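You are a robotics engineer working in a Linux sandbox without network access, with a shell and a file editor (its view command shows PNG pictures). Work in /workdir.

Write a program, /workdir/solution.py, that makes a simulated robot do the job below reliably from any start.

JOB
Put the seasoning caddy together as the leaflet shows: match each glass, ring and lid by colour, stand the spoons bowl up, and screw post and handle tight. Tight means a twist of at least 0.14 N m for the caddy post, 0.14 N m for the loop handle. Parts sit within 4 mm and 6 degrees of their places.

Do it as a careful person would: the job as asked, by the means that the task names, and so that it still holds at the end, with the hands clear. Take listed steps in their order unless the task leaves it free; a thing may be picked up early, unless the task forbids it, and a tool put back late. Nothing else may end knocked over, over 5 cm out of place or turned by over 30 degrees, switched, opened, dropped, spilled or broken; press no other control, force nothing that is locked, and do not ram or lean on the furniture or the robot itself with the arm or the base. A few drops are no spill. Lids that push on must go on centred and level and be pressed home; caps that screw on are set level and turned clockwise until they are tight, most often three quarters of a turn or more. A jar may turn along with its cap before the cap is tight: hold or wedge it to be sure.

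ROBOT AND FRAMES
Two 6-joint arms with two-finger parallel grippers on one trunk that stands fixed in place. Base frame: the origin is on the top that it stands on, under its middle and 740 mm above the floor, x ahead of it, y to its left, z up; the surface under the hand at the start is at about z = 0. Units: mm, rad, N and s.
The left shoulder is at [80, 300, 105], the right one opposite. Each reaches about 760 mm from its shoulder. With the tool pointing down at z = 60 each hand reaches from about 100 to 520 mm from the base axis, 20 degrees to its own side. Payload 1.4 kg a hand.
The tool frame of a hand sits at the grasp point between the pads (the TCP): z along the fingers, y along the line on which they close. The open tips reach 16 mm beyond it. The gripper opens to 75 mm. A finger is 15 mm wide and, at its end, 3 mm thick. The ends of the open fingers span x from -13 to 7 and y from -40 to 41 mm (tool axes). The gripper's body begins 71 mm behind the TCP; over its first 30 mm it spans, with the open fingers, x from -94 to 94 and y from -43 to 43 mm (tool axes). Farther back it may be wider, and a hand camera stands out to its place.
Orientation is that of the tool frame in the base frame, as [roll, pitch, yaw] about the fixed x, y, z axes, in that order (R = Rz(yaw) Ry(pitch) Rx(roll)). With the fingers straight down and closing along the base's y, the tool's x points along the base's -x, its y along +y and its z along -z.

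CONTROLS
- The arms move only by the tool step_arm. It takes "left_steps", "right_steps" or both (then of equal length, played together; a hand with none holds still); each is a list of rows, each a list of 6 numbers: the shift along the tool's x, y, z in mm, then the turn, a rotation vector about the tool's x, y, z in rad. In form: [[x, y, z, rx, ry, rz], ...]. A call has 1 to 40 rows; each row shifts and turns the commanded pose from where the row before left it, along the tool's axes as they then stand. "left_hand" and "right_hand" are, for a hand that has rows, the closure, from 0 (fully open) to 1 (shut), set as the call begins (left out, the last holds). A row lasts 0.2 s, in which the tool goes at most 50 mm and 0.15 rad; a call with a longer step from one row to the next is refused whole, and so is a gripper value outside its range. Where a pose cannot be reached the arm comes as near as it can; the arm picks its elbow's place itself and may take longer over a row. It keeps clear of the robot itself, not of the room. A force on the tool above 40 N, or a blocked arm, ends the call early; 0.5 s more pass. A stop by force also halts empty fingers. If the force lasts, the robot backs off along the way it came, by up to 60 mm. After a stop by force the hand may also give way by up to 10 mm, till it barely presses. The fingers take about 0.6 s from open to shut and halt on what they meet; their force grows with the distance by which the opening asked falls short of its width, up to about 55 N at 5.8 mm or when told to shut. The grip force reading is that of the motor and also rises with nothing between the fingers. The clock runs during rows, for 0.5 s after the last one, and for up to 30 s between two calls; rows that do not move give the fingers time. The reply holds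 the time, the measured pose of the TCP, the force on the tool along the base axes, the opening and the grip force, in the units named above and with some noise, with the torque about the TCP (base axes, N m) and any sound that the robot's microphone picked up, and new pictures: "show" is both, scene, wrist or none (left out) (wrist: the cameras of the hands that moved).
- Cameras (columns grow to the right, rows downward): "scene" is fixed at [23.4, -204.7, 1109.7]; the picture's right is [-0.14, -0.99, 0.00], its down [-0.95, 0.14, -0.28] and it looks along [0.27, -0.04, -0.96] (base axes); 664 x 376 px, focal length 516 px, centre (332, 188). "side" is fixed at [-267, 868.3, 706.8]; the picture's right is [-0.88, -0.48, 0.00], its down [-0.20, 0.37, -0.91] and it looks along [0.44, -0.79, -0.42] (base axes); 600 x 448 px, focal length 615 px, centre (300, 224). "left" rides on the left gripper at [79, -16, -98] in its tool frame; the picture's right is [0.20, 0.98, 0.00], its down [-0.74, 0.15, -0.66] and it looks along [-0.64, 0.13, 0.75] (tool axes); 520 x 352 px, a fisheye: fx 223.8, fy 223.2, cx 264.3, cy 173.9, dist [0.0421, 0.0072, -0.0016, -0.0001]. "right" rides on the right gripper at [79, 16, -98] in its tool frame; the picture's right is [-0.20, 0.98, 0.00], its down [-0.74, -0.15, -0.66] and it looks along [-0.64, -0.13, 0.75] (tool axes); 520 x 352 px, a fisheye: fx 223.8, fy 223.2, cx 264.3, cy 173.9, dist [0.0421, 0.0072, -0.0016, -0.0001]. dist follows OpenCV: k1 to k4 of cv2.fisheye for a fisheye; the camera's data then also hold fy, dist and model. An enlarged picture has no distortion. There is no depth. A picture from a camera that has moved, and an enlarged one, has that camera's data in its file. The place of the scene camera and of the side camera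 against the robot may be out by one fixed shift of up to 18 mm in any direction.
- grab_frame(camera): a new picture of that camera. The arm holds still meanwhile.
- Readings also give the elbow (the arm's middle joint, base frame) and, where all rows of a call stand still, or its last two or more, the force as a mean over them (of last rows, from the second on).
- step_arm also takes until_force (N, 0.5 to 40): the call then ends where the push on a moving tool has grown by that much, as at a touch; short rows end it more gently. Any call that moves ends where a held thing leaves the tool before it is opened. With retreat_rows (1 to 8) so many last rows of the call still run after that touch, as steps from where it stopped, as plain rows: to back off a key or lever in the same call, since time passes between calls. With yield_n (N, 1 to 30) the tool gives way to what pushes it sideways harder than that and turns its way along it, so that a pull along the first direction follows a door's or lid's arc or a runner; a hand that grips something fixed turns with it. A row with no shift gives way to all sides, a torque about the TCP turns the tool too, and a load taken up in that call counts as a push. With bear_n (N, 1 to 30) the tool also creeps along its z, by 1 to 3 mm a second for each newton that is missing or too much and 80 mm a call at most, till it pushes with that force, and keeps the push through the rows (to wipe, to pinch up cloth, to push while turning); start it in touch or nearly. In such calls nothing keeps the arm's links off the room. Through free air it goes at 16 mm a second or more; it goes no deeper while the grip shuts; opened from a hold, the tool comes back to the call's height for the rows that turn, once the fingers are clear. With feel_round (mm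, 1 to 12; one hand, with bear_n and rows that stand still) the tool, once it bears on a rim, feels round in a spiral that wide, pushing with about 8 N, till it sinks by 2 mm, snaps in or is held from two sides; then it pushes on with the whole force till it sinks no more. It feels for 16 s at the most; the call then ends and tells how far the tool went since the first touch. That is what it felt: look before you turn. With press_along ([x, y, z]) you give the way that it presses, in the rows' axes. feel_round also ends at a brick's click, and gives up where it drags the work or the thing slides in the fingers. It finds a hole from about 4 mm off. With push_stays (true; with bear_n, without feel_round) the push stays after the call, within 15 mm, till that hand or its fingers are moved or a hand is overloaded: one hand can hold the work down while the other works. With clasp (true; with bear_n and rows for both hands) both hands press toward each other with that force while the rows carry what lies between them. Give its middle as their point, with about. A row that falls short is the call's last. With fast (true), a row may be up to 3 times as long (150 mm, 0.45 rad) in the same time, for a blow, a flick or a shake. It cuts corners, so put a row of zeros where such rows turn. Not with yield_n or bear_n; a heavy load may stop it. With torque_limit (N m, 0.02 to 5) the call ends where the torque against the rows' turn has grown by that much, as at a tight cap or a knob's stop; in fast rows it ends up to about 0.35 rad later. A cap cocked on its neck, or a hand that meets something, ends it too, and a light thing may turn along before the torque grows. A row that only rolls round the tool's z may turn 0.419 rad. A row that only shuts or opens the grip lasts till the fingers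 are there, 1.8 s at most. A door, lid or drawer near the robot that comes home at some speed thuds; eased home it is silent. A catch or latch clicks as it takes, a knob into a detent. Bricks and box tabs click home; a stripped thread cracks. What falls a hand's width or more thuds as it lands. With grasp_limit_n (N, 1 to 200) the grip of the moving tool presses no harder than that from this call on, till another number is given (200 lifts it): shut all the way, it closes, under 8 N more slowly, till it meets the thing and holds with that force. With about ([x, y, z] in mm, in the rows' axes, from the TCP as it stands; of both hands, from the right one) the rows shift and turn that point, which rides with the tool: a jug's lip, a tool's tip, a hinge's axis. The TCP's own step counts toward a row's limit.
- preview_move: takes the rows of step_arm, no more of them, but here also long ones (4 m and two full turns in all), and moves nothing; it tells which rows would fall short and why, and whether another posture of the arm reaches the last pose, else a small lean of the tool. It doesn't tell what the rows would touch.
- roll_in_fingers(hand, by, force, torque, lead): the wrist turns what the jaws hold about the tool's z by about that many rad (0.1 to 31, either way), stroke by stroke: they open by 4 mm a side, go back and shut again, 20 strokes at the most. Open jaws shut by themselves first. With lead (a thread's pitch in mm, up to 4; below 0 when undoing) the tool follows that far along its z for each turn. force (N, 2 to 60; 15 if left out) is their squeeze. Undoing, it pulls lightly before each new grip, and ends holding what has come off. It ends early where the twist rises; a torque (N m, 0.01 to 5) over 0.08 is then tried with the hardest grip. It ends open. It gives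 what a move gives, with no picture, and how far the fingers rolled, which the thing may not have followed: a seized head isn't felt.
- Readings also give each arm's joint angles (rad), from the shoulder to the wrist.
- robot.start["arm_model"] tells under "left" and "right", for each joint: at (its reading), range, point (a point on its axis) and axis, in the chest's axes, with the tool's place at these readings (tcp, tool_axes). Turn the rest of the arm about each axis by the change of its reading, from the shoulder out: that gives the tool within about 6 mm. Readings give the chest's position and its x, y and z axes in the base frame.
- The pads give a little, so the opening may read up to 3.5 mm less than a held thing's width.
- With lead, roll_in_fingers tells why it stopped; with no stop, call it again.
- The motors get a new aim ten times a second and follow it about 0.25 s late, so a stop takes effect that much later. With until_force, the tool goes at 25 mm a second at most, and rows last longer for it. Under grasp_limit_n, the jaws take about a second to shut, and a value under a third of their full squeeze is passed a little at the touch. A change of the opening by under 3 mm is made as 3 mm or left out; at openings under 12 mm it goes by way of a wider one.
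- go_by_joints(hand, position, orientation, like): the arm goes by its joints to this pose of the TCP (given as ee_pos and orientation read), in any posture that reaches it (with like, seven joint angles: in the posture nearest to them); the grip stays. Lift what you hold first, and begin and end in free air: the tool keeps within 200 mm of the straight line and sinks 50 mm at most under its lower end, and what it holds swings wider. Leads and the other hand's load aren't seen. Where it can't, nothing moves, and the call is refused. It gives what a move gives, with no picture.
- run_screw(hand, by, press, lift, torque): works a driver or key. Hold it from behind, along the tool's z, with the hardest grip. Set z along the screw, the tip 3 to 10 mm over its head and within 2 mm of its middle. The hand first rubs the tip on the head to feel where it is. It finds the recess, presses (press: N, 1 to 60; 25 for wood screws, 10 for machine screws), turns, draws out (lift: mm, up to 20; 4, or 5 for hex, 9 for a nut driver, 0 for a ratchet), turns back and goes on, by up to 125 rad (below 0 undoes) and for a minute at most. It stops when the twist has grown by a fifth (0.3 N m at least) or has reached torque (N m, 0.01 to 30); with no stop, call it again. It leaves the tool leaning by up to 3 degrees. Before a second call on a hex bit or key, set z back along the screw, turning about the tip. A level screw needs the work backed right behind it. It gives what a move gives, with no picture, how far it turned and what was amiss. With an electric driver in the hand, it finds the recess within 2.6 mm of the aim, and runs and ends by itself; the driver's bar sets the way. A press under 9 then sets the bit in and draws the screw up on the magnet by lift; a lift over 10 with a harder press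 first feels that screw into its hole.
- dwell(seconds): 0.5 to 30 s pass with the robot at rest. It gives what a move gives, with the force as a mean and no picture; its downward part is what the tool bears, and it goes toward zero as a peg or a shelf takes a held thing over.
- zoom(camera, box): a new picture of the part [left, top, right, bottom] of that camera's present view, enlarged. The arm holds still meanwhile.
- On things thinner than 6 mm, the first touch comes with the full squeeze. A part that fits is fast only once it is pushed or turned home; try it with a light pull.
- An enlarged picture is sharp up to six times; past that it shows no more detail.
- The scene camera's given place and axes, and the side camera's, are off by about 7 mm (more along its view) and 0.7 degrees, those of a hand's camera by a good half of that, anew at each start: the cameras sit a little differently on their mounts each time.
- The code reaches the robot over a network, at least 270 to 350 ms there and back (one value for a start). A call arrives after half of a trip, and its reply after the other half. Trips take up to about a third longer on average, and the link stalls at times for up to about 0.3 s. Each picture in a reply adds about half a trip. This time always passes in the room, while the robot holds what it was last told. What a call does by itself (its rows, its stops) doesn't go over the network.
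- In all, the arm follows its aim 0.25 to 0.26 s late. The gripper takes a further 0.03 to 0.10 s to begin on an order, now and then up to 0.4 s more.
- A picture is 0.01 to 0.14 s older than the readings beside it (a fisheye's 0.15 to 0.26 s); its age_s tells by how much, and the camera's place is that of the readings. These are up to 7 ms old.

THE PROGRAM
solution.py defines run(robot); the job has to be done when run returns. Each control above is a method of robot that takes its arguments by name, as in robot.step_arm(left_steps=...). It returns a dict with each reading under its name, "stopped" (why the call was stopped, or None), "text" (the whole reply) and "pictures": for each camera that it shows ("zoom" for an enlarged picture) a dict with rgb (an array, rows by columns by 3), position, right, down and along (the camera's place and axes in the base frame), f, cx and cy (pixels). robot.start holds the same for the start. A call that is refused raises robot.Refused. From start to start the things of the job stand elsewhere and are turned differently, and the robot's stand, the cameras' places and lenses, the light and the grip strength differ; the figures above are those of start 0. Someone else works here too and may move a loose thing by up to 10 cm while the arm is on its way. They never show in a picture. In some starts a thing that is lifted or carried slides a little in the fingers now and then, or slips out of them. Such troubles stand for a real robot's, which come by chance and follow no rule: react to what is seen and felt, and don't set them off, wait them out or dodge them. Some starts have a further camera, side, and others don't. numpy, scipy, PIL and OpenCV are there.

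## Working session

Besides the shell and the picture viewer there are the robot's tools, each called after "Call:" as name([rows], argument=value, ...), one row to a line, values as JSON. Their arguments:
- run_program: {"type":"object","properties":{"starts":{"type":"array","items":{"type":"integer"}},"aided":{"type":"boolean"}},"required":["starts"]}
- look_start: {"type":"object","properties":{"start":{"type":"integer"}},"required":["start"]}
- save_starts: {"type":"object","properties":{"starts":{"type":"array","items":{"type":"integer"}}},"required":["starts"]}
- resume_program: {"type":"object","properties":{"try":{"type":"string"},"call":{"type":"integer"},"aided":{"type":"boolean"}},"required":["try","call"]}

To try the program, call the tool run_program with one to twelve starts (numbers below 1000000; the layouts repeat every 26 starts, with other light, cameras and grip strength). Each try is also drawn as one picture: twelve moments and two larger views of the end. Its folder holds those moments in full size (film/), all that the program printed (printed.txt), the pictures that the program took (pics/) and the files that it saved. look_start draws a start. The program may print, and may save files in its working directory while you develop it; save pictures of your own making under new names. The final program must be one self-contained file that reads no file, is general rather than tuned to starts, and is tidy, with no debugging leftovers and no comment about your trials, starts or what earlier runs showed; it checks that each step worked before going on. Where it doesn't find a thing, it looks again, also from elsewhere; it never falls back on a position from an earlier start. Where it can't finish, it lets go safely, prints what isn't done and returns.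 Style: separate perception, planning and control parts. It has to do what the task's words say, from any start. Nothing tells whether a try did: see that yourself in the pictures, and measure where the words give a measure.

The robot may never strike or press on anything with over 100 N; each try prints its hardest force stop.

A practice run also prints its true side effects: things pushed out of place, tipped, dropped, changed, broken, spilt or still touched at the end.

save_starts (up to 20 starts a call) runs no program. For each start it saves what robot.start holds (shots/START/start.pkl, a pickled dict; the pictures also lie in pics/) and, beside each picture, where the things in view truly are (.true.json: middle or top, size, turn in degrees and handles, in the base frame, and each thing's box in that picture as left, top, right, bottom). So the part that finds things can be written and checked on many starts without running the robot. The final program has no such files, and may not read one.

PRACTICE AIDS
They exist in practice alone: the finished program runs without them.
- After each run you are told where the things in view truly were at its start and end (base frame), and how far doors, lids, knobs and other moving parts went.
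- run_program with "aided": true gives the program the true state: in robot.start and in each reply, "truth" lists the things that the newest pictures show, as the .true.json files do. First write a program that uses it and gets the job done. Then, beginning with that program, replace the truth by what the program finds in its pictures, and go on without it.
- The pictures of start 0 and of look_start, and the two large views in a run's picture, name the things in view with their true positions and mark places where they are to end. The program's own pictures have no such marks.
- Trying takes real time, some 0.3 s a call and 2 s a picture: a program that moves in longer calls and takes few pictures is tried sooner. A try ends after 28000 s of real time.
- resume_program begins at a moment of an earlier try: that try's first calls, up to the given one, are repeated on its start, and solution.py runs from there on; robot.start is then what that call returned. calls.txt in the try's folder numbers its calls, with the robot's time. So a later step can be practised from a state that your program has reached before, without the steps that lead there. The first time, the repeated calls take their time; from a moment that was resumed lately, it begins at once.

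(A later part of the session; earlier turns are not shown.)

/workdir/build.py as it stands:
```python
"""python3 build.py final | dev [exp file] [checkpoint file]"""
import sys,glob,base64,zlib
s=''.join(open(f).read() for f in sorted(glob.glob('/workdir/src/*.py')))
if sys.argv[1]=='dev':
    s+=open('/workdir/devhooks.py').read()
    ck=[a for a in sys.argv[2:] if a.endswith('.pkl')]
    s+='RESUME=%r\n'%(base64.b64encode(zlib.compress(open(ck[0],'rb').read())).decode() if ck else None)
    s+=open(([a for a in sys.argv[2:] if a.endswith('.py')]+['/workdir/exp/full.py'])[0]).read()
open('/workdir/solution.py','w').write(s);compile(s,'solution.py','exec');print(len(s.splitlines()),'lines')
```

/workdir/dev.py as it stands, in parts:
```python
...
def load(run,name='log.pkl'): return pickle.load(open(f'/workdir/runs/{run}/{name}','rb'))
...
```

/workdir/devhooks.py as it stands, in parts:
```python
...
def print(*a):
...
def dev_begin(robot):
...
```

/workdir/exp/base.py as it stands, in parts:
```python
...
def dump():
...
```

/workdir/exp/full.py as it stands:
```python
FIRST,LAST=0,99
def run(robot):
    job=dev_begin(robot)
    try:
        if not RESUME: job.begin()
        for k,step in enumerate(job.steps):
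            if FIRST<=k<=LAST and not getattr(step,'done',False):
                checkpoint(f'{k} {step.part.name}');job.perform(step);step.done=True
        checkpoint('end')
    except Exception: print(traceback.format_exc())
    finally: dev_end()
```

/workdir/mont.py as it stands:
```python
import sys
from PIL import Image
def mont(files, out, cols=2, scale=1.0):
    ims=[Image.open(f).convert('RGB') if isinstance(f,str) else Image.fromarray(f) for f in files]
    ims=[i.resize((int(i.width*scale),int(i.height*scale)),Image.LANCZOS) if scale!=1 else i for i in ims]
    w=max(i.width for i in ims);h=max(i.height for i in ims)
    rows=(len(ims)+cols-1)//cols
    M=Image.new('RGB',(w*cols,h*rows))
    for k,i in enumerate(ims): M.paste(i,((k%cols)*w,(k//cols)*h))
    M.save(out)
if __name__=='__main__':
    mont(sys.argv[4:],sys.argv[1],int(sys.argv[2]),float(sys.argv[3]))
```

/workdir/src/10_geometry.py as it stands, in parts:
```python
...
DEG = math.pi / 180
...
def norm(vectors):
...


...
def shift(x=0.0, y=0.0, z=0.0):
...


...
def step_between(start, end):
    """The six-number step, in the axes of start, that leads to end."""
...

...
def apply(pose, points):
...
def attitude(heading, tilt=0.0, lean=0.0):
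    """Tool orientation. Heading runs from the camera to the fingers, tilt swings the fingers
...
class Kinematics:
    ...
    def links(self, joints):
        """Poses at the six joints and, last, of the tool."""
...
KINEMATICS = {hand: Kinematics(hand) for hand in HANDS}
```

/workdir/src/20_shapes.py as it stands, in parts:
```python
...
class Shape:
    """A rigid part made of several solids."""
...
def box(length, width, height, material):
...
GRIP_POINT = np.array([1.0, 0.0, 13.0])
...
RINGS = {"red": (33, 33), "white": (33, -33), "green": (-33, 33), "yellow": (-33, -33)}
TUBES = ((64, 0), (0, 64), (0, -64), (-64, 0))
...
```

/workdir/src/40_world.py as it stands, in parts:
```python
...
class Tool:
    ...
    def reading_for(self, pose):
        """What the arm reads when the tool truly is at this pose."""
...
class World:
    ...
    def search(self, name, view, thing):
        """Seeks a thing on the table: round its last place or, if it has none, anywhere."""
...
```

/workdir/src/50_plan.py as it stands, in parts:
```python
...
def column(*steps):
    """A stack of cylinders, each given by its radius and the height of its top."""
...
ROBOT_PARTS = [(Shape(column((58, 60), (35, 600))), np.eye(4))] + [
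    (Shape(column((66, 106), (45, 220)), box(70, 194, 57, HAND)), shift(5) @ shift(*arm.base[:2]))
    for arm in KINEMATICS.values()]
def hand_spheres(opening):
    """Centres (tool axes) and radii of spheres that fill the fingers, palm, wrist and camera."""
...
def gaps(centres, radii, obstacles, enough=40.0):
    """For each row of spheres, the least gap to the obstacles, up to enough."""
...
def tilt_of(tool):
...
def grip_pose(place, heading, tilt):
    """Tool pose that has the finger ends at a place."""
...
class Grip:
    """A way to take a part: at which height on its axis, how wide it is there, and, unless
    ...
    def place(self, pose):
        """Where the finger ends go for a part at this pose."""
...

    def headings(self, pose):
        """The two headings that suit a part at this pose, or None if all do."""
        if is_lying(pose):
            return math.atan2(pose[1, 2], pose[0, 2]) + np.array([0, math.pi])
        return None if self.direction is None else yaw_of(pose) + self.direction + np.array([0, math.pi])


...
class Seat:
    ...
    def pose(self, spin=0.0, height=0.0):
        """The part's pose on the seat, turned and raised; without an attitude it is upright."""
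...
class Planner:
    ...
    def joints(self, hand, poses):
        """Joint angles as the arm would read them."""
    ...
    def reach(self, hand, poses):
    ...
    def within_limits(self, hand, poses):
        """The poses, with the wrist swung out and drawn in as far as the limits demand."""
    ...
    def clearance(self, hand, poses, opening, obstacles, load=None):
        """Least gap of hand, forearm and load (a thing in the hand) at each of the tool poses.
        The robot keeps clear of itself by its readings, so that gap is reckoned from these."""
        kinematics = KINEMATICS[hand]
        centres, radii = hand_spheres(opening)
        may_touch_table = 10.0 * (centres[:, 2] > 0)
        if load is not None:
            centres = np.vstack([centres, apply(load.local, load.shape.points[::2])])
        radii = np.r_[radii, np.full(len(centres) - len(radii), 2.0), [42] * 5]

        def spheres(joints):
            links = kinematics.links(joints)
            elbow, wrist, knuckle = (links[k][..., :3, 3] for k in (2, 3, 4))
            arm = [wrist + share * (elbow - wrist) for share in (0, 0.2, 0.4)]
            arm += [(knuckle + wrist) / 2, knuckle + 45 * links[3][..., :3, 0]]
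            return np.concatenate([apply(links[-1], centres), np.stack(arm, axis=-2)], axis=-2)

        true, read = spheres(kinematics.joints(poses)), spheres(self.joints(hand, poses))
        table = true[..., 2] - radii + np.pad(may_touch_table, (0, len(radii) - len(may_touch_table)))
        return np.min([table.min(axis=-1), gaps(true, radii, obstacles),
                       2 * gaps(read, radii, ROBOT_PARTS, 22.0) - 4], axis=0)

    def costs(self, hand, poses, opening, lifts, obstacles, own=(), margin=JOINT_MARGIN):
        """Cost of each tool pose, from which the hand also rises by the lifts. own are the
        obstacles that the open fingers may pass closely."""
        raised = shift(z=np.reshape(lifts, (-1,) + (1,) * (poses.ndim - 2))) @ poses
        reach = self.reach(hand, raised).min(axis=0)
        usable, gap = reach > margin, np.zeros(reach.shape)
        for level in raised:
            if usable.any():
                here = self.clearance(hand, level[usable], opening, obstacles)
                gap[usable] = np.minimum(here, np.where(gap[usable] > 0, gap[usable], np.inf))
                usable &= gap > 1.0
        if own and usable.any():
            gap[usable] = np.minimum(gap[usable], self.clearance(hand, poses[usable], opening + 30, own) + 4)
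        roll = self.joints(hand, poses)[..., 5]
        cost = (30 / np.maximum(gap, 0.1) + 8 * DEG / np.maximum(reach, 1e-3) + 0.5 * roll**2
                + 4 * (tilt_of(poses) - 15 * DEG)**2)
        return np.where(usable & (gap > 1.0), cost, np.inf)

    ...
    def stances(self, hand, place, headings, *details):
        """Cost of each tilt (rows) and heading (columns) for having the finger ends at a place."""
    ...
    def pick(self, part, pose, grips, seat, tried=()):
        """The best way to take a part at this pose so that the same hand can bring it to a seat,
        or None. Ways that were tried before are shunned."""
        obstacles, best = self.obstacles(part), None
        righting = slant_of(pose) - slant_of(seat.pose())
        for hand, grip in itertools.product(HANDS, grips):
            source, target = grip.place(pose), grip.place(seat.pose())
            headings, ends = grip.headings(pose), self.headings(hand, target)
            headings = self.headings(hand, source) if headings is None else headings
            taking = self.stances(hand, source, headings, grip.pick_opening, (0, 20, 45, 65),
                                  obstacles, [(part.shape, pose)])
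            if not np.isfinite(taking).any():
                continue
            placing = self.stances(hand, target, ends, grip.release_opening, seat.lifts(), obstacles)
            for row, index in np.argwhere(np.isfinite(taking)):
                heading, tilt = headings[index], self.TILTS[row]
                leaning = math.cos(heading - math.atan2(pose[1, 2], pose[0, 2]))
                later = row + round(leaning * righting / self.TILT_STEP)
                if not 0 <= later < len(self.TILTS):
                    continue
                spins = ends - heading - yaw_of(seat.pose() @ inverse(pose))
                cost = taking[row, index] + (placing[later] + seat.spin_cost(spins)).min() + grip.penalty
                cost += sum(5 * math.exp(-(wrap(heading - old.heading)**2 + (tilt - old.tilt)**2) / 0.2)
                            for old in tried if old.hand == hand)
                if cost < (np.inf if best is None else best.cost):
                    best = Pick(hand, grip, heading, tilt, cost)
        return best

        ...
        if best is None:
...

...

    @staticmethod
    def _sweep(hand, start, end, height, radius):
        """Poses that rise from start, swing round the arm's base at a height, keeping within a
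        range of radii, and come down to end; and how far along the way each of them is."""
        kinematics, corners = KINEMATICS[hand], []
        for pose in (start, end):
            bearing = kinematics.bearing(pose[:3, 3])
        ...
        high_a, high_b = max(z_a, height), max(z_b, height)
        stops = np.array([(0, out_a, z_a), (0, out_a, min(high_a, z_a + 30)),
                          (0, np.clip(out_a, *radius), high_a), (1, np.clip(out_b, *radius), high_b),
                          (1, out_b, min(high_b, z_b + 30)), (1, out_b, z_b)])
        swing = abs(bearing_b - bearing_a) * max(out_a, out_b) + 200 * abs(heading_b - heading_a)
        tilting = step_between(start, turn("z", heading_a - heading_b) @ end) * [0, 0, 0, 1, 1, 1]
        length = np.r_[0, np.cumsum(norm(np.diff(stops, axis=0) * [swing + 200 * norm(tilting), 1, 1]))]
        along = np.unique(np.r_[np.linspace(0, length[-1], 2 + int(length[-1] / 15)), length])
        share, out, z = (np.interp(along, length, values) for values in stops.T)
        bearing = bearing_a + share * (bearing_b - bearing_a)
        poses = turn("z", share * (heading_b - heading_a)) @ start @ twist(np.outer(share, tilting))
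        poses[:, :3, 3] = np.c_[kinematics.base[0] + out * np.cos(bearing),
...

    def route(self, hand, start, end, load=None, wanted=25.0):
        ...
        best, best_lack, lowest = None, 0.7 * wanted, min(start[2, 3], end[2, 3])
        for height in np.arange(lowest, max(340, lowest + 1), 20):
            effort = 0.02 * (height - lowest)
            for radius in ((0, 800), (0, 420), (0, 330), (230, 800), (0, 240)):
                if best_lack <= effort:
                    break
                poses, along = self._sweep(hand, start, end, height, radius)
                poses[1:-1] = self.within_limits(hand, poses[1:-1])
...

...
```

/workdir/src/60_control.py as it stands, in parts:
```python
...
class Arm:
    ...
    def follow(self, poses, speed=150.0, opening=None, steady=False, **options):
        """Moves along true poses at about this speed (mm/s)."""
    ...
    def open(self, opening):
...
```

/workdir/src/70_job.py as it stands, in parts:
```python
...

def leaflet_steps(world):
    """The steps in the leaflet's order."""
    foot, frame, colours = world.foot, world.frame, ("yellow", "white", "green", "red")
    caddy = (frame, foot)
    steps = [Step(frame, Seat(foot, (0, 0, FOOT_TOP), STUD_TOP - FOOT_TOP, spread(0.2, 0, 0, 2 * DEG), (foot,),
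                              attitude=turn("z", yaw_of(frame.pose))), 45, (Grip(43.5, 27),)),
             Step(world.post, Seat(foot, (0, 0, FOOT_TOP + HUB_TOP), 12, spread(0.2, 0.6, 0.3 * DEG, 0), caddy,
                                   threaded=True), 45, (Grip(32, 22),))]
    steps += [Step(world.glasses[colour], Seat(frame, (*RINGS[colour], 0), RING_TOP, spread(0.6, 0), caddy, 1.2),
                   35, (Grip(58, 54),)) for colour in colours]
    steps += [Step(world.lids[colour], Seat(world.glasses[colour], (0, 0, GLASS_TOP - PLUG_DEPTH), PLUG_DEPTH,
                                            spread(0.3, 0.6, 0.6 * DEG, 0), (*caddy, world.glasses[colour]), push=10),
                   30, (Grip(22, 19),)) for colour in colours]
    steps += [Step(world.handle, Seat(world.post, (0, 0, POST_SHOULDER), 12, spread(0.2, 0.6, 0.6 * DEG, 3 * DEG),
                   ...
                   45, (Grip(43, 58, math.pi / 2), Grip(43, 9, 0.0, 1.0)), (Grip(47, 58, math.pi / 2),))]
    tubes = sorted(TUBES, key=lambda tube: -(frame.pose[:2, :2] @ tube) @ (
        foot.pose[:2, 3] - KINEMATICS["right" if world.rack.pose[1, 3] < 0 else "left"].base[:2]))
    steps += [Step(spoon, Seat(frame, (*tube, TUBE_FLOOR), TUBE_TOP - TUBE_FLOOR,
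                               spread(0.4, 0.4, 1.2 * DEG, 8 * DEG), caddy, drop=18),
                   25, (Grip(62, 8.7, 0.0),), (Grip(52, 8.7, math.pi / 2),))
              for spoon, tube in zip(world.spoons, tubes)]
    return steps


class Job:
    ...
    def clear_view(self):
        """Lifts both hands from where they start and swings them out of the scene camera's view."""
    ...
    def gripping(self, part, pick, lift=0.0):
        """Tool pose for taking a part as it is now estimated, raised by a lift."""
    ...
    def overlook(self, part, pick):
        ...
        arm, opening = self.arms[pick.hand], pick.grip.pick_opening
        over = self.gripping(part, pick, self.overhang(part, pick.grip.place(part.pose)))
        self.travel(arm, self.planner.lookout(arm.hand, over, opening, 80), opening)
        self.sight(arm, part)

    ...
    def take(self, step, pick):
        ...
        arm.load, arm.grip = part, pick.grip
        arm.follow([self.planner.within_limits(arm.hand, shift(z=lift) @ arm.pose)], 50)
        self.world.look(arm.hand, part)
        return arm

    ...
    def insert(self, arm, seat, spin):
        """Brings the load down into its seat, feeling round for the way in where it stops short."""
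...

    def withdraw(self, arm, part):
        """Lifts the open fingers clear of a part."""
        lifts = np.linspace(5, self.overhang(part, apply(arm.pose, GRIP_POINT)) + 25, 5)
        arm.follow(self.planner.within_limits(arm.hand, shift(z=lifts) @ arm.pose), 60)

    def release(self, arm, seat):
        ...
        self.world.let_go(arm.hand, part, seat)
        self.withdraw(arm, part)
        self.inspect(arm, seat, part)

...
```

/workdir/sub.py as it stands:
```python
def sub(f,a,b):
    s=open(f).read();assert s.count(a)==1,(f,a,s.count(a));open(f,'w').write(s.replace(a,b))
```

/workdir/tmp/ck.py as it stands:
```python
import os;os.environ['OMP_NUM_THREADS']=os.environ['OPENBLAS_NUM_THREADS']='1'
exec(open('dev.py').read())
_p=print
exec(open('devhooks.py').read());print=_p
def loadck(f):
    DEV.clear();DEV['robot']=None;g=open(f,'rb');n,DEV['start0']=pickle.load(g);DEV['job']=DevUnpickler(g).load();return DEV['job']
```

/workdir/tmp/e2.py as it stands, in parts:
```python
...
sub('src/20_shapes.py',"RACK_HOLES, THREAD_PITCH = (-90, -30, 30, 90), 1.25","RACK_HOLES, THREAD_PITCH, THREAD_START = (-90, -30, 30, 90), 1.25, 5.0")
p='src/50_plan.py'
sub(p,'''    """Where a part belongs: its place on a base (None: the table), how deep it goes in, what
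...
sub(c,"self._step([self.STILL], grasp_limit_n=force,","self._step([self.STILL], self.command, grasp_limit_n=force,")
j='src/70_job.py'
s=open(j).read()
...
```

```bash
cd /workdir; cat >> tmp/a.py <<'E'
k=KINEMATICS['right'];print(w.tools['right'].errors[6:]/DEG)
for h,t in ((19.5,10),(-160.5,10),(29.5,0),(-170,0),(-70,-25)):
  for dz in (0,45):
    p=shift(z=dz)@grip_pose(src,h*DEG,t*DEG);q=P.joints('right',p);L=k.links(q);cen,rad=hand_spheres(41)
    elbow,wrist,kn=(L[i][:3,3] for i in (2,3,4));arm=[wrist+s*(elbow-wrist) for s in (0,.2,.4)]+[(kn+wrist)/2,kn+45*L[3][:3,0]]
    S=np.vstack([apply(L[-1],cen),arm]);R=np.r_[rad,[42]*5];d=gaps(S[:,None],R[:,None],ROBOT_PARTS);i=d.argmin()
    print(h,t,dz,q,'read tcp',L[-1][:3,3],'vs',w.tools['right'].reading_for(p)[:3,3],'worst',i,len(cen),cen[i] if i<len(cen) else '',S[i],d[i])
E
python3 tmp/a.py | tail -11; grep -l "robot's body" runs/*/*.txt | head; grep -h "robot's body" runs/*/*.txt | cut -c1-250 | head -5
```

```text
[ 0.    0.08  0.06 -0.09  0.46 -0.02]
19.5 10 0 [-1.16 -0.49  2.54  1.19  1.42 -1.46] read tcp [  88.47 -410.63   35.5 ] vs [  89.17 -412.19   36.76] worst 5 154 [-6.47 21.5  14.5 ] [  89.73 -386.32   24.48] -11.268239650967075
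19.5 10 45 [-1.16 -0.52  2.37  1.38  1.42 -1.46] read tcp [  88.67 -411.08   80.49] vs [  89.25 -412.38   81.8 ] worst 1 154 [ 4.97 22.03 14.5 ] [  78.89 -389.45   67.97] 9.440483424546471
-160.5 10 0 [-1.34 -0.49  2.54  1.19  1.77  1.5 ] read tcp [  95.7  -409.18   34.59] vs [  96.04 -410.86   35.86] worst 20 154 [ -2.61 -22.76  -1.  ] [  86.76 -388.43   38.53] -10.823579317283823
-160.5 10 45 [-1.34 -0.52  2.37  1.38  1.77  1.5 ] read tcp [  95.81 -409.66   79.58] vs [  96.09 -411.06   80.9 ] worst 0 154 [  4.97 -22.03  14.5 ] [  90.85 -386.54   66.88] 8.348823193326169
29.5 0 0 [-0.93 -0.48  2.56  1.18  1.6  -1.4 ] read tcp [  86.34 -414.05   36.92] vs [  87.27 -415.47   38.15] worst 31 154 [-12.96  22.33  -8.  ] [  88.37 -388.91   46.65] -9.921539226378647
29.5 0 45 [-0.93 -0.52  2.39  1.38  1.6  -1.4 ] read tcp [  86.64 -414.44   81.9 ] vs [  87.4  -415.64   83.2 ] worst 5 154 [-6.47 21.5  14.5 ] [  81.35 -391.38   69.47] 11.471853250995622
-170 0 0 [-1.57 -0.48  2.55  1.18  1.6   1.43] read tcp [  99.2  -408.6    34.61] vs [  99.27 -410.31   35.83] worst 4 154 [ -6.47 -21.5   14.5 ] [  89.53 -386.72   22.69] -11.28033438047919
-170 0 45 [-1.57 -0.52  2.39  1.38  1.6   1.43] read tcp [  99.2  -409.1    79.59] vs [  99.27 -410.53   80.88] worst 0 154 [  4.97 -22.03  14.5 ] [ 100.79 -385.13   67.63] 9.095399130919304
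-70 -25 0 [-1.25  0.21  2.16  1.32  1.6   0.02] read tcp [  96.71 -420.73   47.43] vs [  97.3  -422.52   48.25] worst 1 154 [ 4.97 22.03 14.5 ] [ 113.51 -402.62   36.95] 11.980877257145124
-70 -25 45 [-1.25  0.13  2.05  1.5   1.6   0.02] read tcp [  96.86 -421.18   92.4 ] vs [  97.33 -422.61   93.3 ] worst 5 154 [-6.47 21.5  14.5 ] [ 116.11 -412.56   75.98] 17.97816913735771
runs/017_start2/log.txt
   [217] TEXT left hand out of reach, approached as far as the arm can: row 5 (row 5: the arm would meet the robot's body; short by 4.0 mm and 0.0 rad)
```

```bash
cd /workdir; cat > exp/prev.py <<'E'
def run(robot):
    job=dev_begin(robot);out=[];hand='right';arm=job.arms[hand];k=KINEMATICS[hand]
    wide=robot.start['left_ee_pos'][0]*10%2<1
    P=lambda b,r,z,h,t:shift(k.base[0]+r*math.cos(b*DEG),k.base[1]+r*math.sin(b*DEG),z)@attitude((b+h)*DEG,t*DEG)
    job.clear_view();arm.follow([arm.pose],opening=75. if wide else 41.);arm.follow([arm.pose])
    here=arm.command
    for b in (-90,-70,-45,0,45,75):
        for z in (18,50,80,130,200):
            for h,t in ((0,15),(0,-15),(50,10),(-50,10),(90,0),(-90,0),(90,20),(-90,20),(110,10),(-110,10)):
                if z>100 and t<0: continue
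                path=[here,P(b,280,max(z,150),0,20),P(b,280,z,h,t)]+[P(b,r,z,h,t) for r in range(200,60,-4)]
                try: txt=robot.preview_move(right_steps=[step_between(*p).round(5).tolist() for p in zip(path,path[1:])])['text']
                except robot.Refused as e: txt='REF '+str(e)
                out.append((b,z,h,t,arm.opening,txt))
    pickle.dump(out,open('prev.pkl','wb'))
E
python3 build.py dev exp/prev.py; python3 -c "
import pickle
for s in range(8): print(s,pickle.load(open(f'/workdir/shots/{s}/start.pkl','rb'))['left_ee_pos'][0]*10%2<1)"
```

```text
2256 lines
0 False
1 True
2 True
3 True
4 True
5 True
6 True
7 False
```

Call:
run_program(starts=[0,1])

```text
start 0: the program ran to its end; ended at 117 s after 294 calls; force stops 0; side effects: none; picture: runs/020_start0/film.png
truly, at the start (base frame, mm): caddy foot middle [305.0, -187.0, 40.0], turned -81.0 degrees; chilli flakes glass middle [455.0, -298.0, 38.0], turned -88.0 degrees; red lid middle [505.0, -460.0, 15.0], turned -60.0 degrees; seasoning spoon middle [267.0, -598.0, 63.0], turned -95.0 degrees; sugar glass middle [331.0, -341.0, 38.0], turned -76.0 degrees; white lid middle [386.0, -477.0, 15.0], turned -60.0 degrees; seasoning spoon middle [324.0, -624.0, 63.0], turned -111.0 degrees; fish sauce glass middle [144.0, -87.0, 38.0], turned -96.0 degrees; yellow lid middle [114.0, 22.0, 15.0], turned -107.0 degrees; seasoning spoon middle [381.0, -644.0, 63.0], turned -111.0 degrees; vinegar glass middle [228.0, -355.0, 38.0], turned -103.0 degrees; green lid middle [296.0, -481.0, 15.0], turned -80.0 degrees; seasoning spoon middle [437.0, -665.0, 63.0], turned -110.0 degrees; ring frame middle [405.0, 66.0, 26.0], turned -92.0 degrees; caddy post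 middle [419.0, 220.0, 44.0], turned -85.0 degrees; loop handle middle [513.0, 229.0, 51.0], turned -85.0 degrees
truly, at the end (base frame, mm): caddy foot middle [305.0, -187.0, 40.0], turned -81.0 degrees; chilli flakes glass middle [455.0, -298.0, 38.0], turned -88.0 degrees; red lid middle [505.0, -460.0, 15.0], turned -60.0 degrees; seasoning spoon middle [267.0, -598.0, 63.0], turned -95.0 degrees; sugar glass middle [331.0, -341.0, 38.0], turned -76.0 degrees; white lid middle [386.0, -477.0, 15.0], turned -60.0 degrees; seasoning spoon middle [324.0, -624.0, 63.0], turned -111.0 degrees; fish sauce glass middle [144.0, -87.0, 38.0], turned -96.0 degrees; yellow lid middle [114.0, 22.0, 15.0], turned -107.0 degrees; seasoning spoon middle [381.0, -644.0, 63.0], turned -111.0 degrees; vinegar glass middle [228.0, -355.0, 38.0], turned -103.0 degrees; green lid middle [296.0, -481.0, 15.0], turned -80.0 degrees; seasoning spoon middle [437.0, -665.0, 63.0], turned -110.0 degrees; ring frame middle [405.0, 66.0, 26.0], turned -92.0 degrees; caddy post middle [419.0, 220.0, 44.0], turned -85.0 degrees; loop handle middle [513.0, 229.0, 51.0], turned -85.0 degrees

start 1: the program ran to its end; ended at 122 s after 294 calls; force stops 0; side effects: none; picture: runs/020_start1/film.png
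truly, at the start (base frame, mm): caddy foot middle [256.0, -143.0, 40.0], turned -59.0 degrees; chilli flakes glass middle [396.0, -353.0, 38.0], turned -106.0 degrees; red lid middle [412.0, -450.0, 15.0], turned -78.0 degrees; seasoning spoon middle [283.0, -539.0, 63.0], turned -89.0 degrees; sugar glass middle [293.0, -324.0, 38.0], turned -79.0 degrees; white lid middle [286.0, -423.0, 15.0], turned -79.0 degrees; seasoning spoon middle [343.0, -538.0, 63.0], turned -89.0 degrees; fish sauce glass middle [121.0, 46.0, 38.0], turned -123.0 degrees; yellow lid middle [141.0, 183.0, 15.0], turned -93.0 degrees; seasoning spoon middle [403.0, -537.0, 63.0], turned -89.0 degrees; vinegar glass middle [185.0, -329.0, 38.0], turned -129.0 degrees; green lid middle [82.0, -435.0, 15.0], turned -122.0 degrees; seasoning spoon middle [463.0, -537.0, 63.0], turned -89.0 degrees; ring frame middle [351.0, 100.0, 26.0], turned -89.0 degrees; caddy post middle [305.0, 272.0, 44.0], turned -74.0 degrees; loop handle middle [397.0, 298.0, 51.0], turned -74.0 degrees
truly, at the end (base frame, mm): caddy foot middle [256.0, -143.0, 40.0], turned -59.0 degrees; chilli flakes glass middle [396.0, -353.0, 38.0], turned -106.0 degrees; red lid middle [412.0, -450.0, 15.0], turned -78.0 degrees; seasoning spoon middle [283.0, -539.0, 63.0], turned -89.0 degrees; sugar glass middle [293.0, -324.0, 38.0], turned -79.0 degrees; white lid middle [286.0, -423.0, 15.0], turned -79.0 degrees; seasoning spoon middle [343.0, -538.0, 63.0], turned -89.0 degrees; fish sauce glass middle [121.0, 46.0, 38.0], turned -123.0 degrees; yellow lid middle [141.0, 183.0, 15.0], turned -93.0 degrees; seasoning spoon middle [403.0, -537.0, 63.0], turned -89.0 degrees; vinegar glass middle [185.0, -329.0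, 38.0], turned -129.0 degrees; green lid middle [82.0, -435.0, 15.0], turned -122.0 degrees; seasoning spoon middle [463.0, -537.0, 63.0], turned -89.0 degrees; ring frame middle [351.0, 100.0, 26.0], turned -89.0 degrees; caddy post middle [305.0, 272.0, 44.0], turned -74.0 degrees; loop handle middle [397.0, 298.0, 51.0], turned -74.0 degrees
```

```bash
cd /workdir; cat > tmp/a.py <<'E'
import pickle,re
for s in (0,1):
    O=pickle.load(open(f'runs/020_start{s}/prev.pkl','rb'))
    if s==0: print(O[0][-1][:600]);print(O[4][-1][:600])
    T={}
    for b,z,h,t,op,txt in O:
        m=re.search(r"row (\d+): ([^;]*); short by ([\d.]+)",txt)
        T.setdefault((b,z),[]).append('  ok' if not m else '%3d%s'%(200-4*(int(m[1])-4),'b' if 'body' in m[2] else 'j' if 'joint' in m[2] else '?'))
    print(op,'cols (0,15),(0,-15),(50,10),(-50,10),(90,0),(-90,0),(90,20),(-90,20),(110,10),(-110,10)')
    for k,v in T.items(): print(k,*v)
E
python3 tmp/a.py
```

```text
right hand would fall short: row 5, 6, 7, 8, 9, 10, 11, 12, 13, 14, 15, 16, 17, 18, 19, 20, 21, 22, 23, 24, 25, 26, 27, 28, 29, 30, 31, 32, 33, 34, 35, 36, 37 (row 5: the arm would meet the robot's body; short by 3.0 mm and 0.0 rad; no clear posture reaches the last pose from here)
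right hand would fall short: row 16, 17, 18, 19, 20, 21, 22, 23, 24, 25, 26, 27, 28, 29, 30, 31, 32, 33, 34, 35, 36, 37 (row 16: the arm would meet the robot's body; short by 3.0 mm and 0.0 rad; no clear posture reaches the last pose from here)
41.0 cols (0,15),(0,-15),(50,10),(-50,10),(90,0),(-90,0),(90,20),(-90,20),(110,10),(-110,10)
(-90, 18) 196b 132b 148b 148b 152b 148b 148b 148b 152b 152b
(-90, 50) 184b 116b 136b 136b 140b 140b 140b 140b 140b 144b
(-90, 80) 168b 100b 104b 104b 100b 104b 104b 104b 108b 108b
(-90, 130)  92b  88b  88b 104j 104j 132j 132j 140j 140j
(-90, 200) 124j 200j 200j 208j 208j 208j 208j 208j 208j
(-70, 18) 196b 132b 124b 144b 140b 144b 148b 140b 140b 156b
(-70, 50) 184b 116b 112b 132b 128b 136b 132b 132b 132b 136b
(-70, 80) 168b 100b 104b 104b 100b 104b 104b 104b 108b 108b
(-70, 130)  92b  88b  88b 104j 104j 132j 132j 140j 140j
(-70, 200) 128j 200j 200j 208j 208j 208j 208j 208j 208j
(-45, 18) 192b 132b 116b 116b 108b 128b 120b 120b 124b 132b
(-45, 50) 184b 116b 112b 108b 112b 116b 116b 116b 120b 120b
(-45, 80) 168b 100b 104b 104b 100b 104b 104b 104b 108b 108b
(-45, 130)  88b  88b  88b 104j 104j 132j 132j 140j 140j
(-45, 200) 124j 204j 204j 208j 208j 208j 208j 208j 208j
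(0, 18) 196b 132b 116b 108b 108b 112b 112b 112b 124b 120b
(0, 50) 184b 116b 112b 108b 112b 112b 116b 112b 120b 120b
(0, 80) 164b 100b 104b 100b 100b 104b 104b 104b 108b 108b
(0, 130)  92b  88b  88b 104j 104j 132j 132j 140j 140j
(0, 200) 124j 204j 204j 208j 208j 208j 208j 208j 208j
(45, 18) 192b 132b 120b 108b 132b 112b 124b 124b 136b 120b
(45, 50) 184b 116b 112b 108b 112b 112b 112b 112b 120b 120b
(45, 80) 164b 100b 104b 100b 100b 104b 104b 104b 108b 108b
(45, 130)  92b  88b  88b 100j 100j 132j 132j 140j 140j
(45, 200) 212j 212j 212j 212j 212j 212j 212j 212j 212j
(75, 18) 212j 212j 212j 212j 212j 212j 212j 212j 212j 212j
(75, 50) 212j 212j 212j 212j 212j 212j 212j 212j 212j 212j
(75, 80) 212j 212j 212j 212j 212j 212j 212j 212j 212j 212j
(75, 130) 212j 212j 212j 212j 212j 212j 212j 212j 212j
(75, 200) 212j 212j 212j 212j 212j 212j 212j 212j 212j
75.0 cols (0,15),(0,-15),(50,10),(-50,10),(90,0),(-90,0),(90,20),(-90,20),(110,10),(-110,10)
(-90, 18) 192b 132b 152b 156b 168b 168b 164b 164b 172b 172b
(-90, 50) 184b 116b 144b 144b 156b 156b 156b 156b 160b 160b
(-90, 80) 168b 100b 112b 108b 120b 120b 120b 120b 128b 128b
(-90, 130)  92b  96b  96b 104j 108b 132j 132j 140j 140j
(-90, 200) 124j 200j 200j 208j 208j 208j 208j 208j 208j
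(-70, 18) 192b 132b 120b 156b 160b 160b 164b 160b 156b 172b
(-70, 50) 184b 116b 120b 144b 148b 152b 148b 148b 148b 148b
(-70, 80) 168b 100b 112b 108b 120b 120b 120b 120b 128b 124b
(-70, 130)  92b  96b  96b 104j 108b 132j 132j 140j 140j
(-70, 200) 124j 200j 200j 208j 208j 208j 208j 208j 208j
(-45, 18) 192b 132b 116b 136b 124b 148b 140b 136b 140b 144b
(-45, 50) 184b 116b 120b 120b 128b 128b 132b 128b 136b 136b
(-45, 80) 168b 100b 112b 108b 120b 120b 120b 120b 128b 128b
(-45, 130)  92b  96b  96b 104b 104j 132j 132j 140j 140j
(-45, 200) 124j 204j 204j 208j 208j 208j 208j 208j 208j
(0, 18) 192b 132b 112b 116b 124b 128b 128b 128b 140b 140b
(0, 50) 184b 116b 120b 116b 128b 128b 132b 132b 136b 136b
(0, 80) 168b 100b 112b 108b 120b 120b 120b 120b 128b 124b
(0, 130)  92b  96b  96b 104b 108b 132j 132j 140j 140j
(0, 200) 124j 200j 200j 208j 208j 208j 208j 208j 208j
(45, 18) 192b 132b 140b 116b 148b 128b 140b 140b 148b 140b
(45, 50) 184b 116b 124b 116b 128b 132b 132b 132b 136b 136b
(45, 80) 168b 100b 112b 108b 120b 120b 120b 120b 128b 124b
(45, 130)  92b  96b  96b 104b 108b 132j 132j 140j 140j
(45, 200) 212j 212j 212j 212j 212j 212j 212j 212j 212j
(75, 18) 212j 212j 212j 212j 212j 212j 212j 212j 212j 212j
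(75, 50) 212j 212j 212j 212j 212j 212j 212j 212j 212j 212j
(75, 80) 212j 212j 212j 212j 212j 212j 212j 212j 212j 212j
(75, 130) 212j 212j 212j 212j 212j 212j 212j 212j 212j
(75, 200) 212j 212j 212j 212j 212j 212j 212j 212j 212j
```

```bash
cd /workdir; cat > tmp/a.py <<'E'
exec(open('dev.py').read());import re
from scipy.optimize import least_squares
k=KINEMATICS['right']
P=lambda b,r,z,h,t:shift(k.base[0]+r*math.cos(b*DEG),k.base[1]+r*math.sin(b*DEG),z)@attitude((b+h)*DEG,t*DEG)
D=[]
for s in (0,1):
    for b,z,h,t,op,txt in pickle.load(open(f'runs/020_start{s}/prev.pkl','rb')):
        m=re.search(r"row (\d+): ([^;]*); short by ([\d.]+)",txt)
        if m and 'body' in m[2]:
            r=200-4*(int(m[1])-4)+float(m[3]);p=P(b,r,z,h,t);c,rad=hand_spheres(op);D.append((b,z,h,t,op,r,apply(p,c),rad))
def parts(x): return [(Shape(column((x[0],x[1]),(x[2],220)),box(x[3],x[4],x[5],HAND)),shift(x[6])@shift(*k.base[:2]))]
f=lambda x,ps=None:np.array([gaps(d[6][None],d[7],ps or PS)[0] for d in D])
def show(x):
    g=f(x,parts(x));T={}
    for d,v in zip(D,g): T.setdefault((d[4],d[0],d[1]),[]).append('%3.0f'%v)
    for kk,v in T.items():
        if kk[1] in (-90,-70,0): print(kk,*v)
    print('mean',g.mean(),'sd',g.std(),g.min(),g.max())
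x0=np.array([66,106,45,70,194,57,5.]);show(x0)
r=least_squares(lambda x:np.r_[f(x,parts(x)),(x-x0)*.05],x0,loss='soft_l1',f_scale=2,diff_step=.01);print(r.x);show(r.x)
E
python3 tmp/a.py
```

```text
(41.0, -90, 18)   3  18  11  10  12  12  10  10  16  16
(41.0, -90, 50)   7   2  12  12  12  12  12  12  18  18
(41.0, -90, 80)  -2 -16   6   3   6   7   6   6   6   6
(41.0, -90, 130) -32   5  -2
(41.0, -70, 18)   2  16  -0   8   0   2   7  -0   2   8
(41.0, -70, 50)   6   1   1   8   4   4   4   3   4   7
(41.0, -70, 80)  -4 -17   6   3   4   6   6   6   6   6
(41.0, -70, 130) -32   2  -2
(41.0, 0, 18)  -1  13 -10 -13  -2   0   2   2   4   2
(41.0, 0, 50)   5  -2   4   1   0   2   4   3   6   6
(41.0, 0, 80)  -7 -20   6   6   2   3   4   4  13  12
(41.0, 0, 130) -32  -0  -0
(75.0, -90, 18)   3  18   9  10  12  12  12  10  17  17
(75.0, -90, 50)   7   2  10  11  12  12  12  12  18  18
(75.0, -90, 80)  -2 -16   6   6   6   7   6   6   6   6
(75.0, -90, 130) -32   3   1   5
(75.0, -70, 18)   1  16  -2  11   0   1   7  -0   3   8
(75.0, -70, 50)   6   0   3  12   4   4   4   3   4   7
(75.0, -70, 80)  -5 -17   7   6   4   6   6   6   6   6
(75.0, -70, 130) -32   2   0   2
(75.0, 0, 18)  -1  13 -11  -9  -4   0   2   2   3   2
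(75.0, 0, 50)   5  -2   2  -0   1   2   3   3   6   6
(75.0, 0, 80)  -7 -19   6   3   2   3   4   4  11  11
(75.0, 0, 130) -32   1   0  -2  -2
mean 2.941358275388331 sd 8.90712622298536 -31.57740707336211 18.496030322215557
[ 69.16 118.49  39.97  62.38 222.79  63.37   3.  ]
(41.0, -90, 18)   0   6   2   2  -0  -0  -2  -2   4   4
(41.0, -90, 50)  -4   1   0   0   1   1   1   1   5   5
(41.0, -90, 80)   3 -10  -0  -0  -1  -0  -0  -0  -0  -0
(41.0, -90, 130) -32   4   4
(41.0, -70, 18)  -0   6  -5  -2  -2  -7  -6  -3  -7   1
(41.0, -70, 50)  -5   2   2  -4  -3  -1  -5  -2  -3  -1
(41.0, -70, 80)   2 -11   4  -0  -3  -1  -0  -1  -0   1
(41.0, -70, 130) -32   2   3
(41.0, 0, 18)  -2   5 -12 -15  -4  -1   0   0   3   1
(41.0, 0, 50)  -6   5   1  -1  -2   0   1   0   0  -1
(41.0, 0, 80)  -0 -13   2   2  -4  -3  -2  -2   7   6
(41.0, 0, 130) -32   0   0
(75.0, -90, 18)   0   6  -5  -4  -0  -0  -1  -2   4   5
(75.0, -90, 50)  -4   3  -3  -3   1   1   1   1   6   6
(75.0, -90, 80)   3 -10  -0  -0  -1  -0  -0  -0  -0  -0
(75.0, -90, 130) -32   1   2   2
(75.0, -70, 18)  -1   6  -6   2  -2  -8  -6  -3  -7   1
(75.0, -70, 50)  -5   6   1  -0  -3  -2  -5  -2  -3  -3
(75.0, -70, 80)   1 -11   2  -0  -3  -1  -0  -1  -0   2
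(75.0, -70, 130) -32   0   1   0
(75.0, 0, 18)  -2   5 -13 -11  -5  -1   0   0   2   0
(75.0, 0, 50)  -6   5   1  -2  -1   0   0   0  -1  -2
(75.0, 0, 80)  -0 -12   1  -2  -4  -3  -2  -2   7   7
(75.0, 0, 130) -32  -1  -1  -3  -2
mean -1.1749578113652985 sd 6.830733324871189 -31.57740707336211 12.257821007711385
```

```bash
cd /workdir; cat > tmp/e3.py <<'E'
import sys;sys.path.insert(0,'/workdir')
from sub import sub
p='src/50_plan.py'
sub(p,"(Shape(column((66, 106), (45, 220)), box(70, 194, 57, HAND)), shift(5) @ shift(*arm.base[:2]))","(Shape(column((69, 118), (42, 220)), box(64, 224, 63, HAND)), shift(3) @ shift(*arm.base[:2]))")
sub(p,"        The robot keeps clear of itself by its readings, so that gap is reckoned from these.","        The robot keeps clear of itself by its readings, so that gap is reckoned from these too.")
sub(p,'''        return np.min([table.min(axis=-1), gaps(true, radii, obstacles),
                       2 * gaps(read, radii, ROBOT_PARTS, 22.0) - 4], axis=0)
''','''        own = np.minimum(gaps(read, radii, ROBOT_PARTS, 22.0), gaps(true, radii, ROBOT_PARTS, 16.0) + 6)
        return np.min([table.min(axis=-1), gaps(true, radii, obstacles), 2 * own - 2], axis=0)
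''')
sub(p,'''        """Cost of each tool pose, from which the hand also rises by the lifts. own are the
        obstacles that the open fingers may pass closely."""''','''        """Cost of each tool pose, from which the hand has to rise by the lifts and should be able
        to rise farther. own are the obstacles that the open fingers may pass closely."""''')
sub(p,'''        cost = (30 / np.maximum(gap, 0.1) + 8 * DEG / np.maximum(reach, 1e-3) + 0.5 * roll**2
                + 4 * (tilt_of(poses) - 15 * DEG)**2)''','''        cramped = np.maximum(margin - self.reach(hand, shift(z=45) @ raised[-1]), 0)
        cost = (30 / np.maximum(gap, 0.1) + 8 * DEG / np.maximum(reach, 1e-3) + 12 * cramped
                + 0.5 * roll**2 + 4 * (tilt_of(poses) - 15 * DEG)**2)''')
sub(p,'''            taking = self.stances(hand, source, headings, grip.pick_opening, (0, 20, 45, 65),
                                  obstacles, [(part.shape, pose)])''','''            lifts = np.linspace(0, min(grip.overhang(part, pose) + 12, 40), 3)
            taking = self.stances(hand, source, headings, grip.pick_opening, lifts, obstacles,
                                  [(part.shape, pose)])''')
sub(p,'''    def headings(self, pose):
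        """The two''','''    def overhang(self, part, pose):
        """How far a part at this pose stands up between the fingers."""
        return apply(pose, part.shape.points)[:, 2].max() - self.place(pose)[2]

    def headings(self, pose):
        """The two''')
sub(p,'''    def _sweep(hand, start, end, height, radius):
        """Poses that rise from start, swing round the arm's base at a height, keeping within a
        range of radii, and come down to end; and how far along the way each of them is."""''','''    def _sweep(hand, start, end, height, radius, veer):
        """Poses that rise from start, swing round the arm's base at a height, keeping within a
        range of radii, and come down to end; and how far along the way each of them is.
        With veer, the path runs that far to the side between its ends."""''')
sub(p,'''        stops = np.array([(0, out_a, z_a), (0, out_a, min(high_a, z_a + 30)),
                          (0, np.clip(out_a, *radius), high_a), (1, np.clip(out_b, *radius), high_b),
                          (1, out_b, min(high_b, z_b + 30)), (1, out_b, z_b)])''','''        stops = np.array([(0, out_a, z_a, 0), (0, out_a, min(high_a, z_a + 30), 0),
                          (0, np.clip(out_a, *radius), high_a, veer), (1, np.clip(out_b, *radius), high_b, veer),
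                          (1, out_b, min(high_b, z_b + 30), 0), (1, out_b, z_b, 0)])''')
sub(p,"* [swing + 200 * norm(tilting), 1, 1]))]","* [swing + 200 * norm(tilting), 1, 1, 1]))]")
sub(p,'''        share, out, z = (np.interp(along, length, values) for values in stops.T)
        bearing = bearing_a + share * (bearing_b - bearing_a)
''','''        share, out, z, aside = (np.interp(along, length, values) for values in stops.T)
        bearing = bearing_a + share * (bearing_b - bearing_a) + aside / out
''')
sub(p,'''        for height in np.arange(lowest, max(340, lowest + 1), 20):
            effort = 0.02 * (height - lowest)
            for radius in ((0, 800), (0, 420), (0, 330), (230, 800), (0, 240)):
                if best_lack <= effort:
                    break
                poses, along = self._sweep(hand, start, end, height, radius)''','''        for veer, height in itertools.product((0, -70, 70, -140, 140), np.arange(lowest, max(320, lowest + 1), 20)):
            effort = 0.02 * (height - lowest) + 5.0 * bool(veer) + 0.01 * abs(veer)
            for radius in ((0, 800), (0, 420), (0, 330), (230, 800), (0, 240)):
                if best_lack <= effort:
                    break
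                poses, along = self._sweep(hand, start, end, height, radius, veer)''')
j='src/70_job.py'
sub(j,'''    @staticmethod
    def overhang(part, place):
        """How far a part stands up over a place."""
        return apply(part.pose, part.shape.points)[:, 2].max() - place[2]

''','')
sub(j,"self.gripping(part, pick, self.overhang(part, pick.grip.place(part.pose)))","self.gripping(part, pick, pick.grip.overhang(part, part.pose))")
sub(j,"self.overhang(part, pick.grip.place(part.pose))\n","pick.grip.overhang(part, part.pose)\n")
sub(j,'''    def withdraw(self, arm, part):
        """Lifts the open fingers clear of a part."""
        lifts = np.linspace(5, self.overhang(part, apply(arm.pose, GRIP_POINT)) + 25, 5)''','''    def withdraw(self, arm, part, grip):
        """Lifts the open fingers clear of a part."""
        lifts = np.linspace(5, grip.overhang(part, part.pose) + 25, 5)''')
sub(j,"        self.withdraw(arm, part)\n        self.inspect","        self.withdraw(arm, part, arm.grip)\n        self.inspect")
sub(j,"        self.withdraw(arm, part)\n        if not tight","        self.withdraw(arm, part, grip)\n        if not tight")
sub(j,'''        arm.follow([self.planner.within_limits(arm.hand, shift(z=lift) @ arm.pose)], 50)
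''','''        arm.follow(self.planner.within_limits(arm.hand, shift(z=np.linspace(0, lift, 5)[1:]) @ arm.pose), 50)
''')
sub(j,'''def leaflet_steps(world):
    """The steps in the leaflet's order."""
    foot, frame, colours = world.foot, world.frame, ("yellow", "white", "green", "red")
''','''def leaflet_steps(world):
    """The steps in the leaflet's order. Of like parts, those go first that have to go farthest
    from the arm beside them, so that the hand need not reach over the others."""
    foot, frame = world.foot, world.frame

    def nearness(part, place):
        base = KINEMATICS["right" if part.pose[1, 3] < 0 else "left"].base[:2]
        return -norm(foot.pose[:2, 3] + frame.pose[:2, :2] @ place - base)

    def in_turn(parts):
        return sorted(RINGS, key=lambda colour: nearness(parts[colour], RINGS[colour]))

''')
sub(j,"35, (Grip(58, 54),)) for colour in colours]","35, (Grip(58, 54),)) for colour in in_turn(world.glasses)]")
sub(j,"30, (Grip(22, 19),)) for colour in colours]","30, (Grip(22, 19),)) for colour in in_turn(world.lids)]")
sub(j,'''    tubes = sorted(TUBES, key=lambda tube: -(frame.pose[:2, :2] @ tube) @ (
        foot.pose[:2, 3] - KINEMATICS["right" if world.rack.pose[1, 3] < 0 else "left"].base[:2]))
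''','''    tubes = sorted(TUBES, key=lambda tube: nearness(world.rack, tube))
    spoons = sorted(world.spoons, key=lambda spoon: -norm(spoon.pose[:2, 3]))
''')
sub(j,"zip(world.spoons, tubes)","zip(spoons, tubes)")
E
python3 tmp/e3.py; (python3 tmp/mock.py "[2,3,6,7]" "[1]" > tmp/mock1.txt 2>&1 &) ; timeout 500 python3 tmp/mock.py "[10,11,12,1]" "[1]" | cut -c1-600; cat tmp/mock1.txt | cut -c1-600
```

```text
10 1 OK t983 rf:l15 g9 | p:l20 g10 | gg:l15 g13 | rg:r30 g15 | wg:r20 g15 | yg:l25 g10 | gl:l30 g6 | rl:r20 g8 | wl:r20 g9 | yl:l15 g11 | lh:l25 g27 | s4:r40 g-0 | s3:r30 g1 | s2:r30 g5 | s1:r30 g2
11 1 FAIL t964 rf:l15 g9 | p:l20 g10 | gg:r20 g14 | rg:r25 g15 | wg:r20 g14 | yg:l25 g9 | gl:l40 g5 | rl:r20 g8 | wl:r15 g10 | yl:l15 g8 | lh:l25 g28 | s4:r-30 g25 ['Trouble: there is no place for the spoon 4.'] at [ 515.83 -529.85  209.06] | s3:r20 g1 | s2:r30 g5 | s1:r30 g2
12 1 OK t983 rf:r15 g9 | p:r45 g11 | yg:l20 g14 | gg:r-5 g-4 | rg:r10 g15 | wg:r25 g11 | yl:r20 g11 | gl:r10 g12 | rl:r15 g12 | wl:r15 g12 | lh:l40 g22 | s4:r-25 g3 | s3:r20 g3 | s2:r30 g5 | s1:r30 g2
1 1 OK t1020 rf:r20 g9 | p:l30 g11 | yg:l25 g15 | gg:r5 g17 | rg:r10 g13 | wg:r25 g-1 | yl:r25 g11 | gl:r-5 g1 | rl:r15 g12 | wl:r15 g12 | lh:l40 g28 | s4:r30 g-0 | s3:r15 g2 | s2:r35 g5 | s1:r30 g5
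2 1 OK t970 rf:l20 g9 | p:l20 g10 | gg:r20 g14 | rg:r30 g16 | wg:r20 g14 | yg:r45 g5 | gl:r25 g6 | rl:r20 g8 | wl:r15 g10 | yl:l-15 g8 | lh:l30 g27 | s4:r30 g-0 | s3:r25 g0 | s2:r30 g5 | s1:r35 g5
3 1 OK t1000 rf:l20 g9 | p:l20 g11 | gg:l35 g15 | rg:r30 g14 | wg:r20 g13 | yg:l30 g11 | gl:l40 g3 | rl:r20 g7 | wl:r20 g8 | yl:l15 g10 | lh:l30 g27 | s4:r35 g2 | s3:r45 g-1 | s2:r35 g5 | s1:r30 g5
6 1 OK t1030 rf:l20 g9 | p:l20 g11 | gg:r20 g14 | rg:r30 g14 | yg:l20 g14 | wg:r30 g11 | gl:l45 g3 | rl:r20 g8 | yl:l15 g10 | wl:r20 g9 | lh:l30 g25 | s4:r25 g-1 | s3:r30 g-0 | s2:r35 g5 | s1:r30 g5
7 1 OK t1021 rf:l20 g9 | p:l20 g11 | gg:r25 g9 | rg:r30 g16 | yg:l20 g14 | wg:r30 g11 | gl:l45 g2 | rl:r20 g7 | yl:l20 g5 | wl:r20 g8 | lh:l30 g26 | s4:r45 g-1 | s3:r35 g0 | s2:r30 g5 | s1:r35 g5
```

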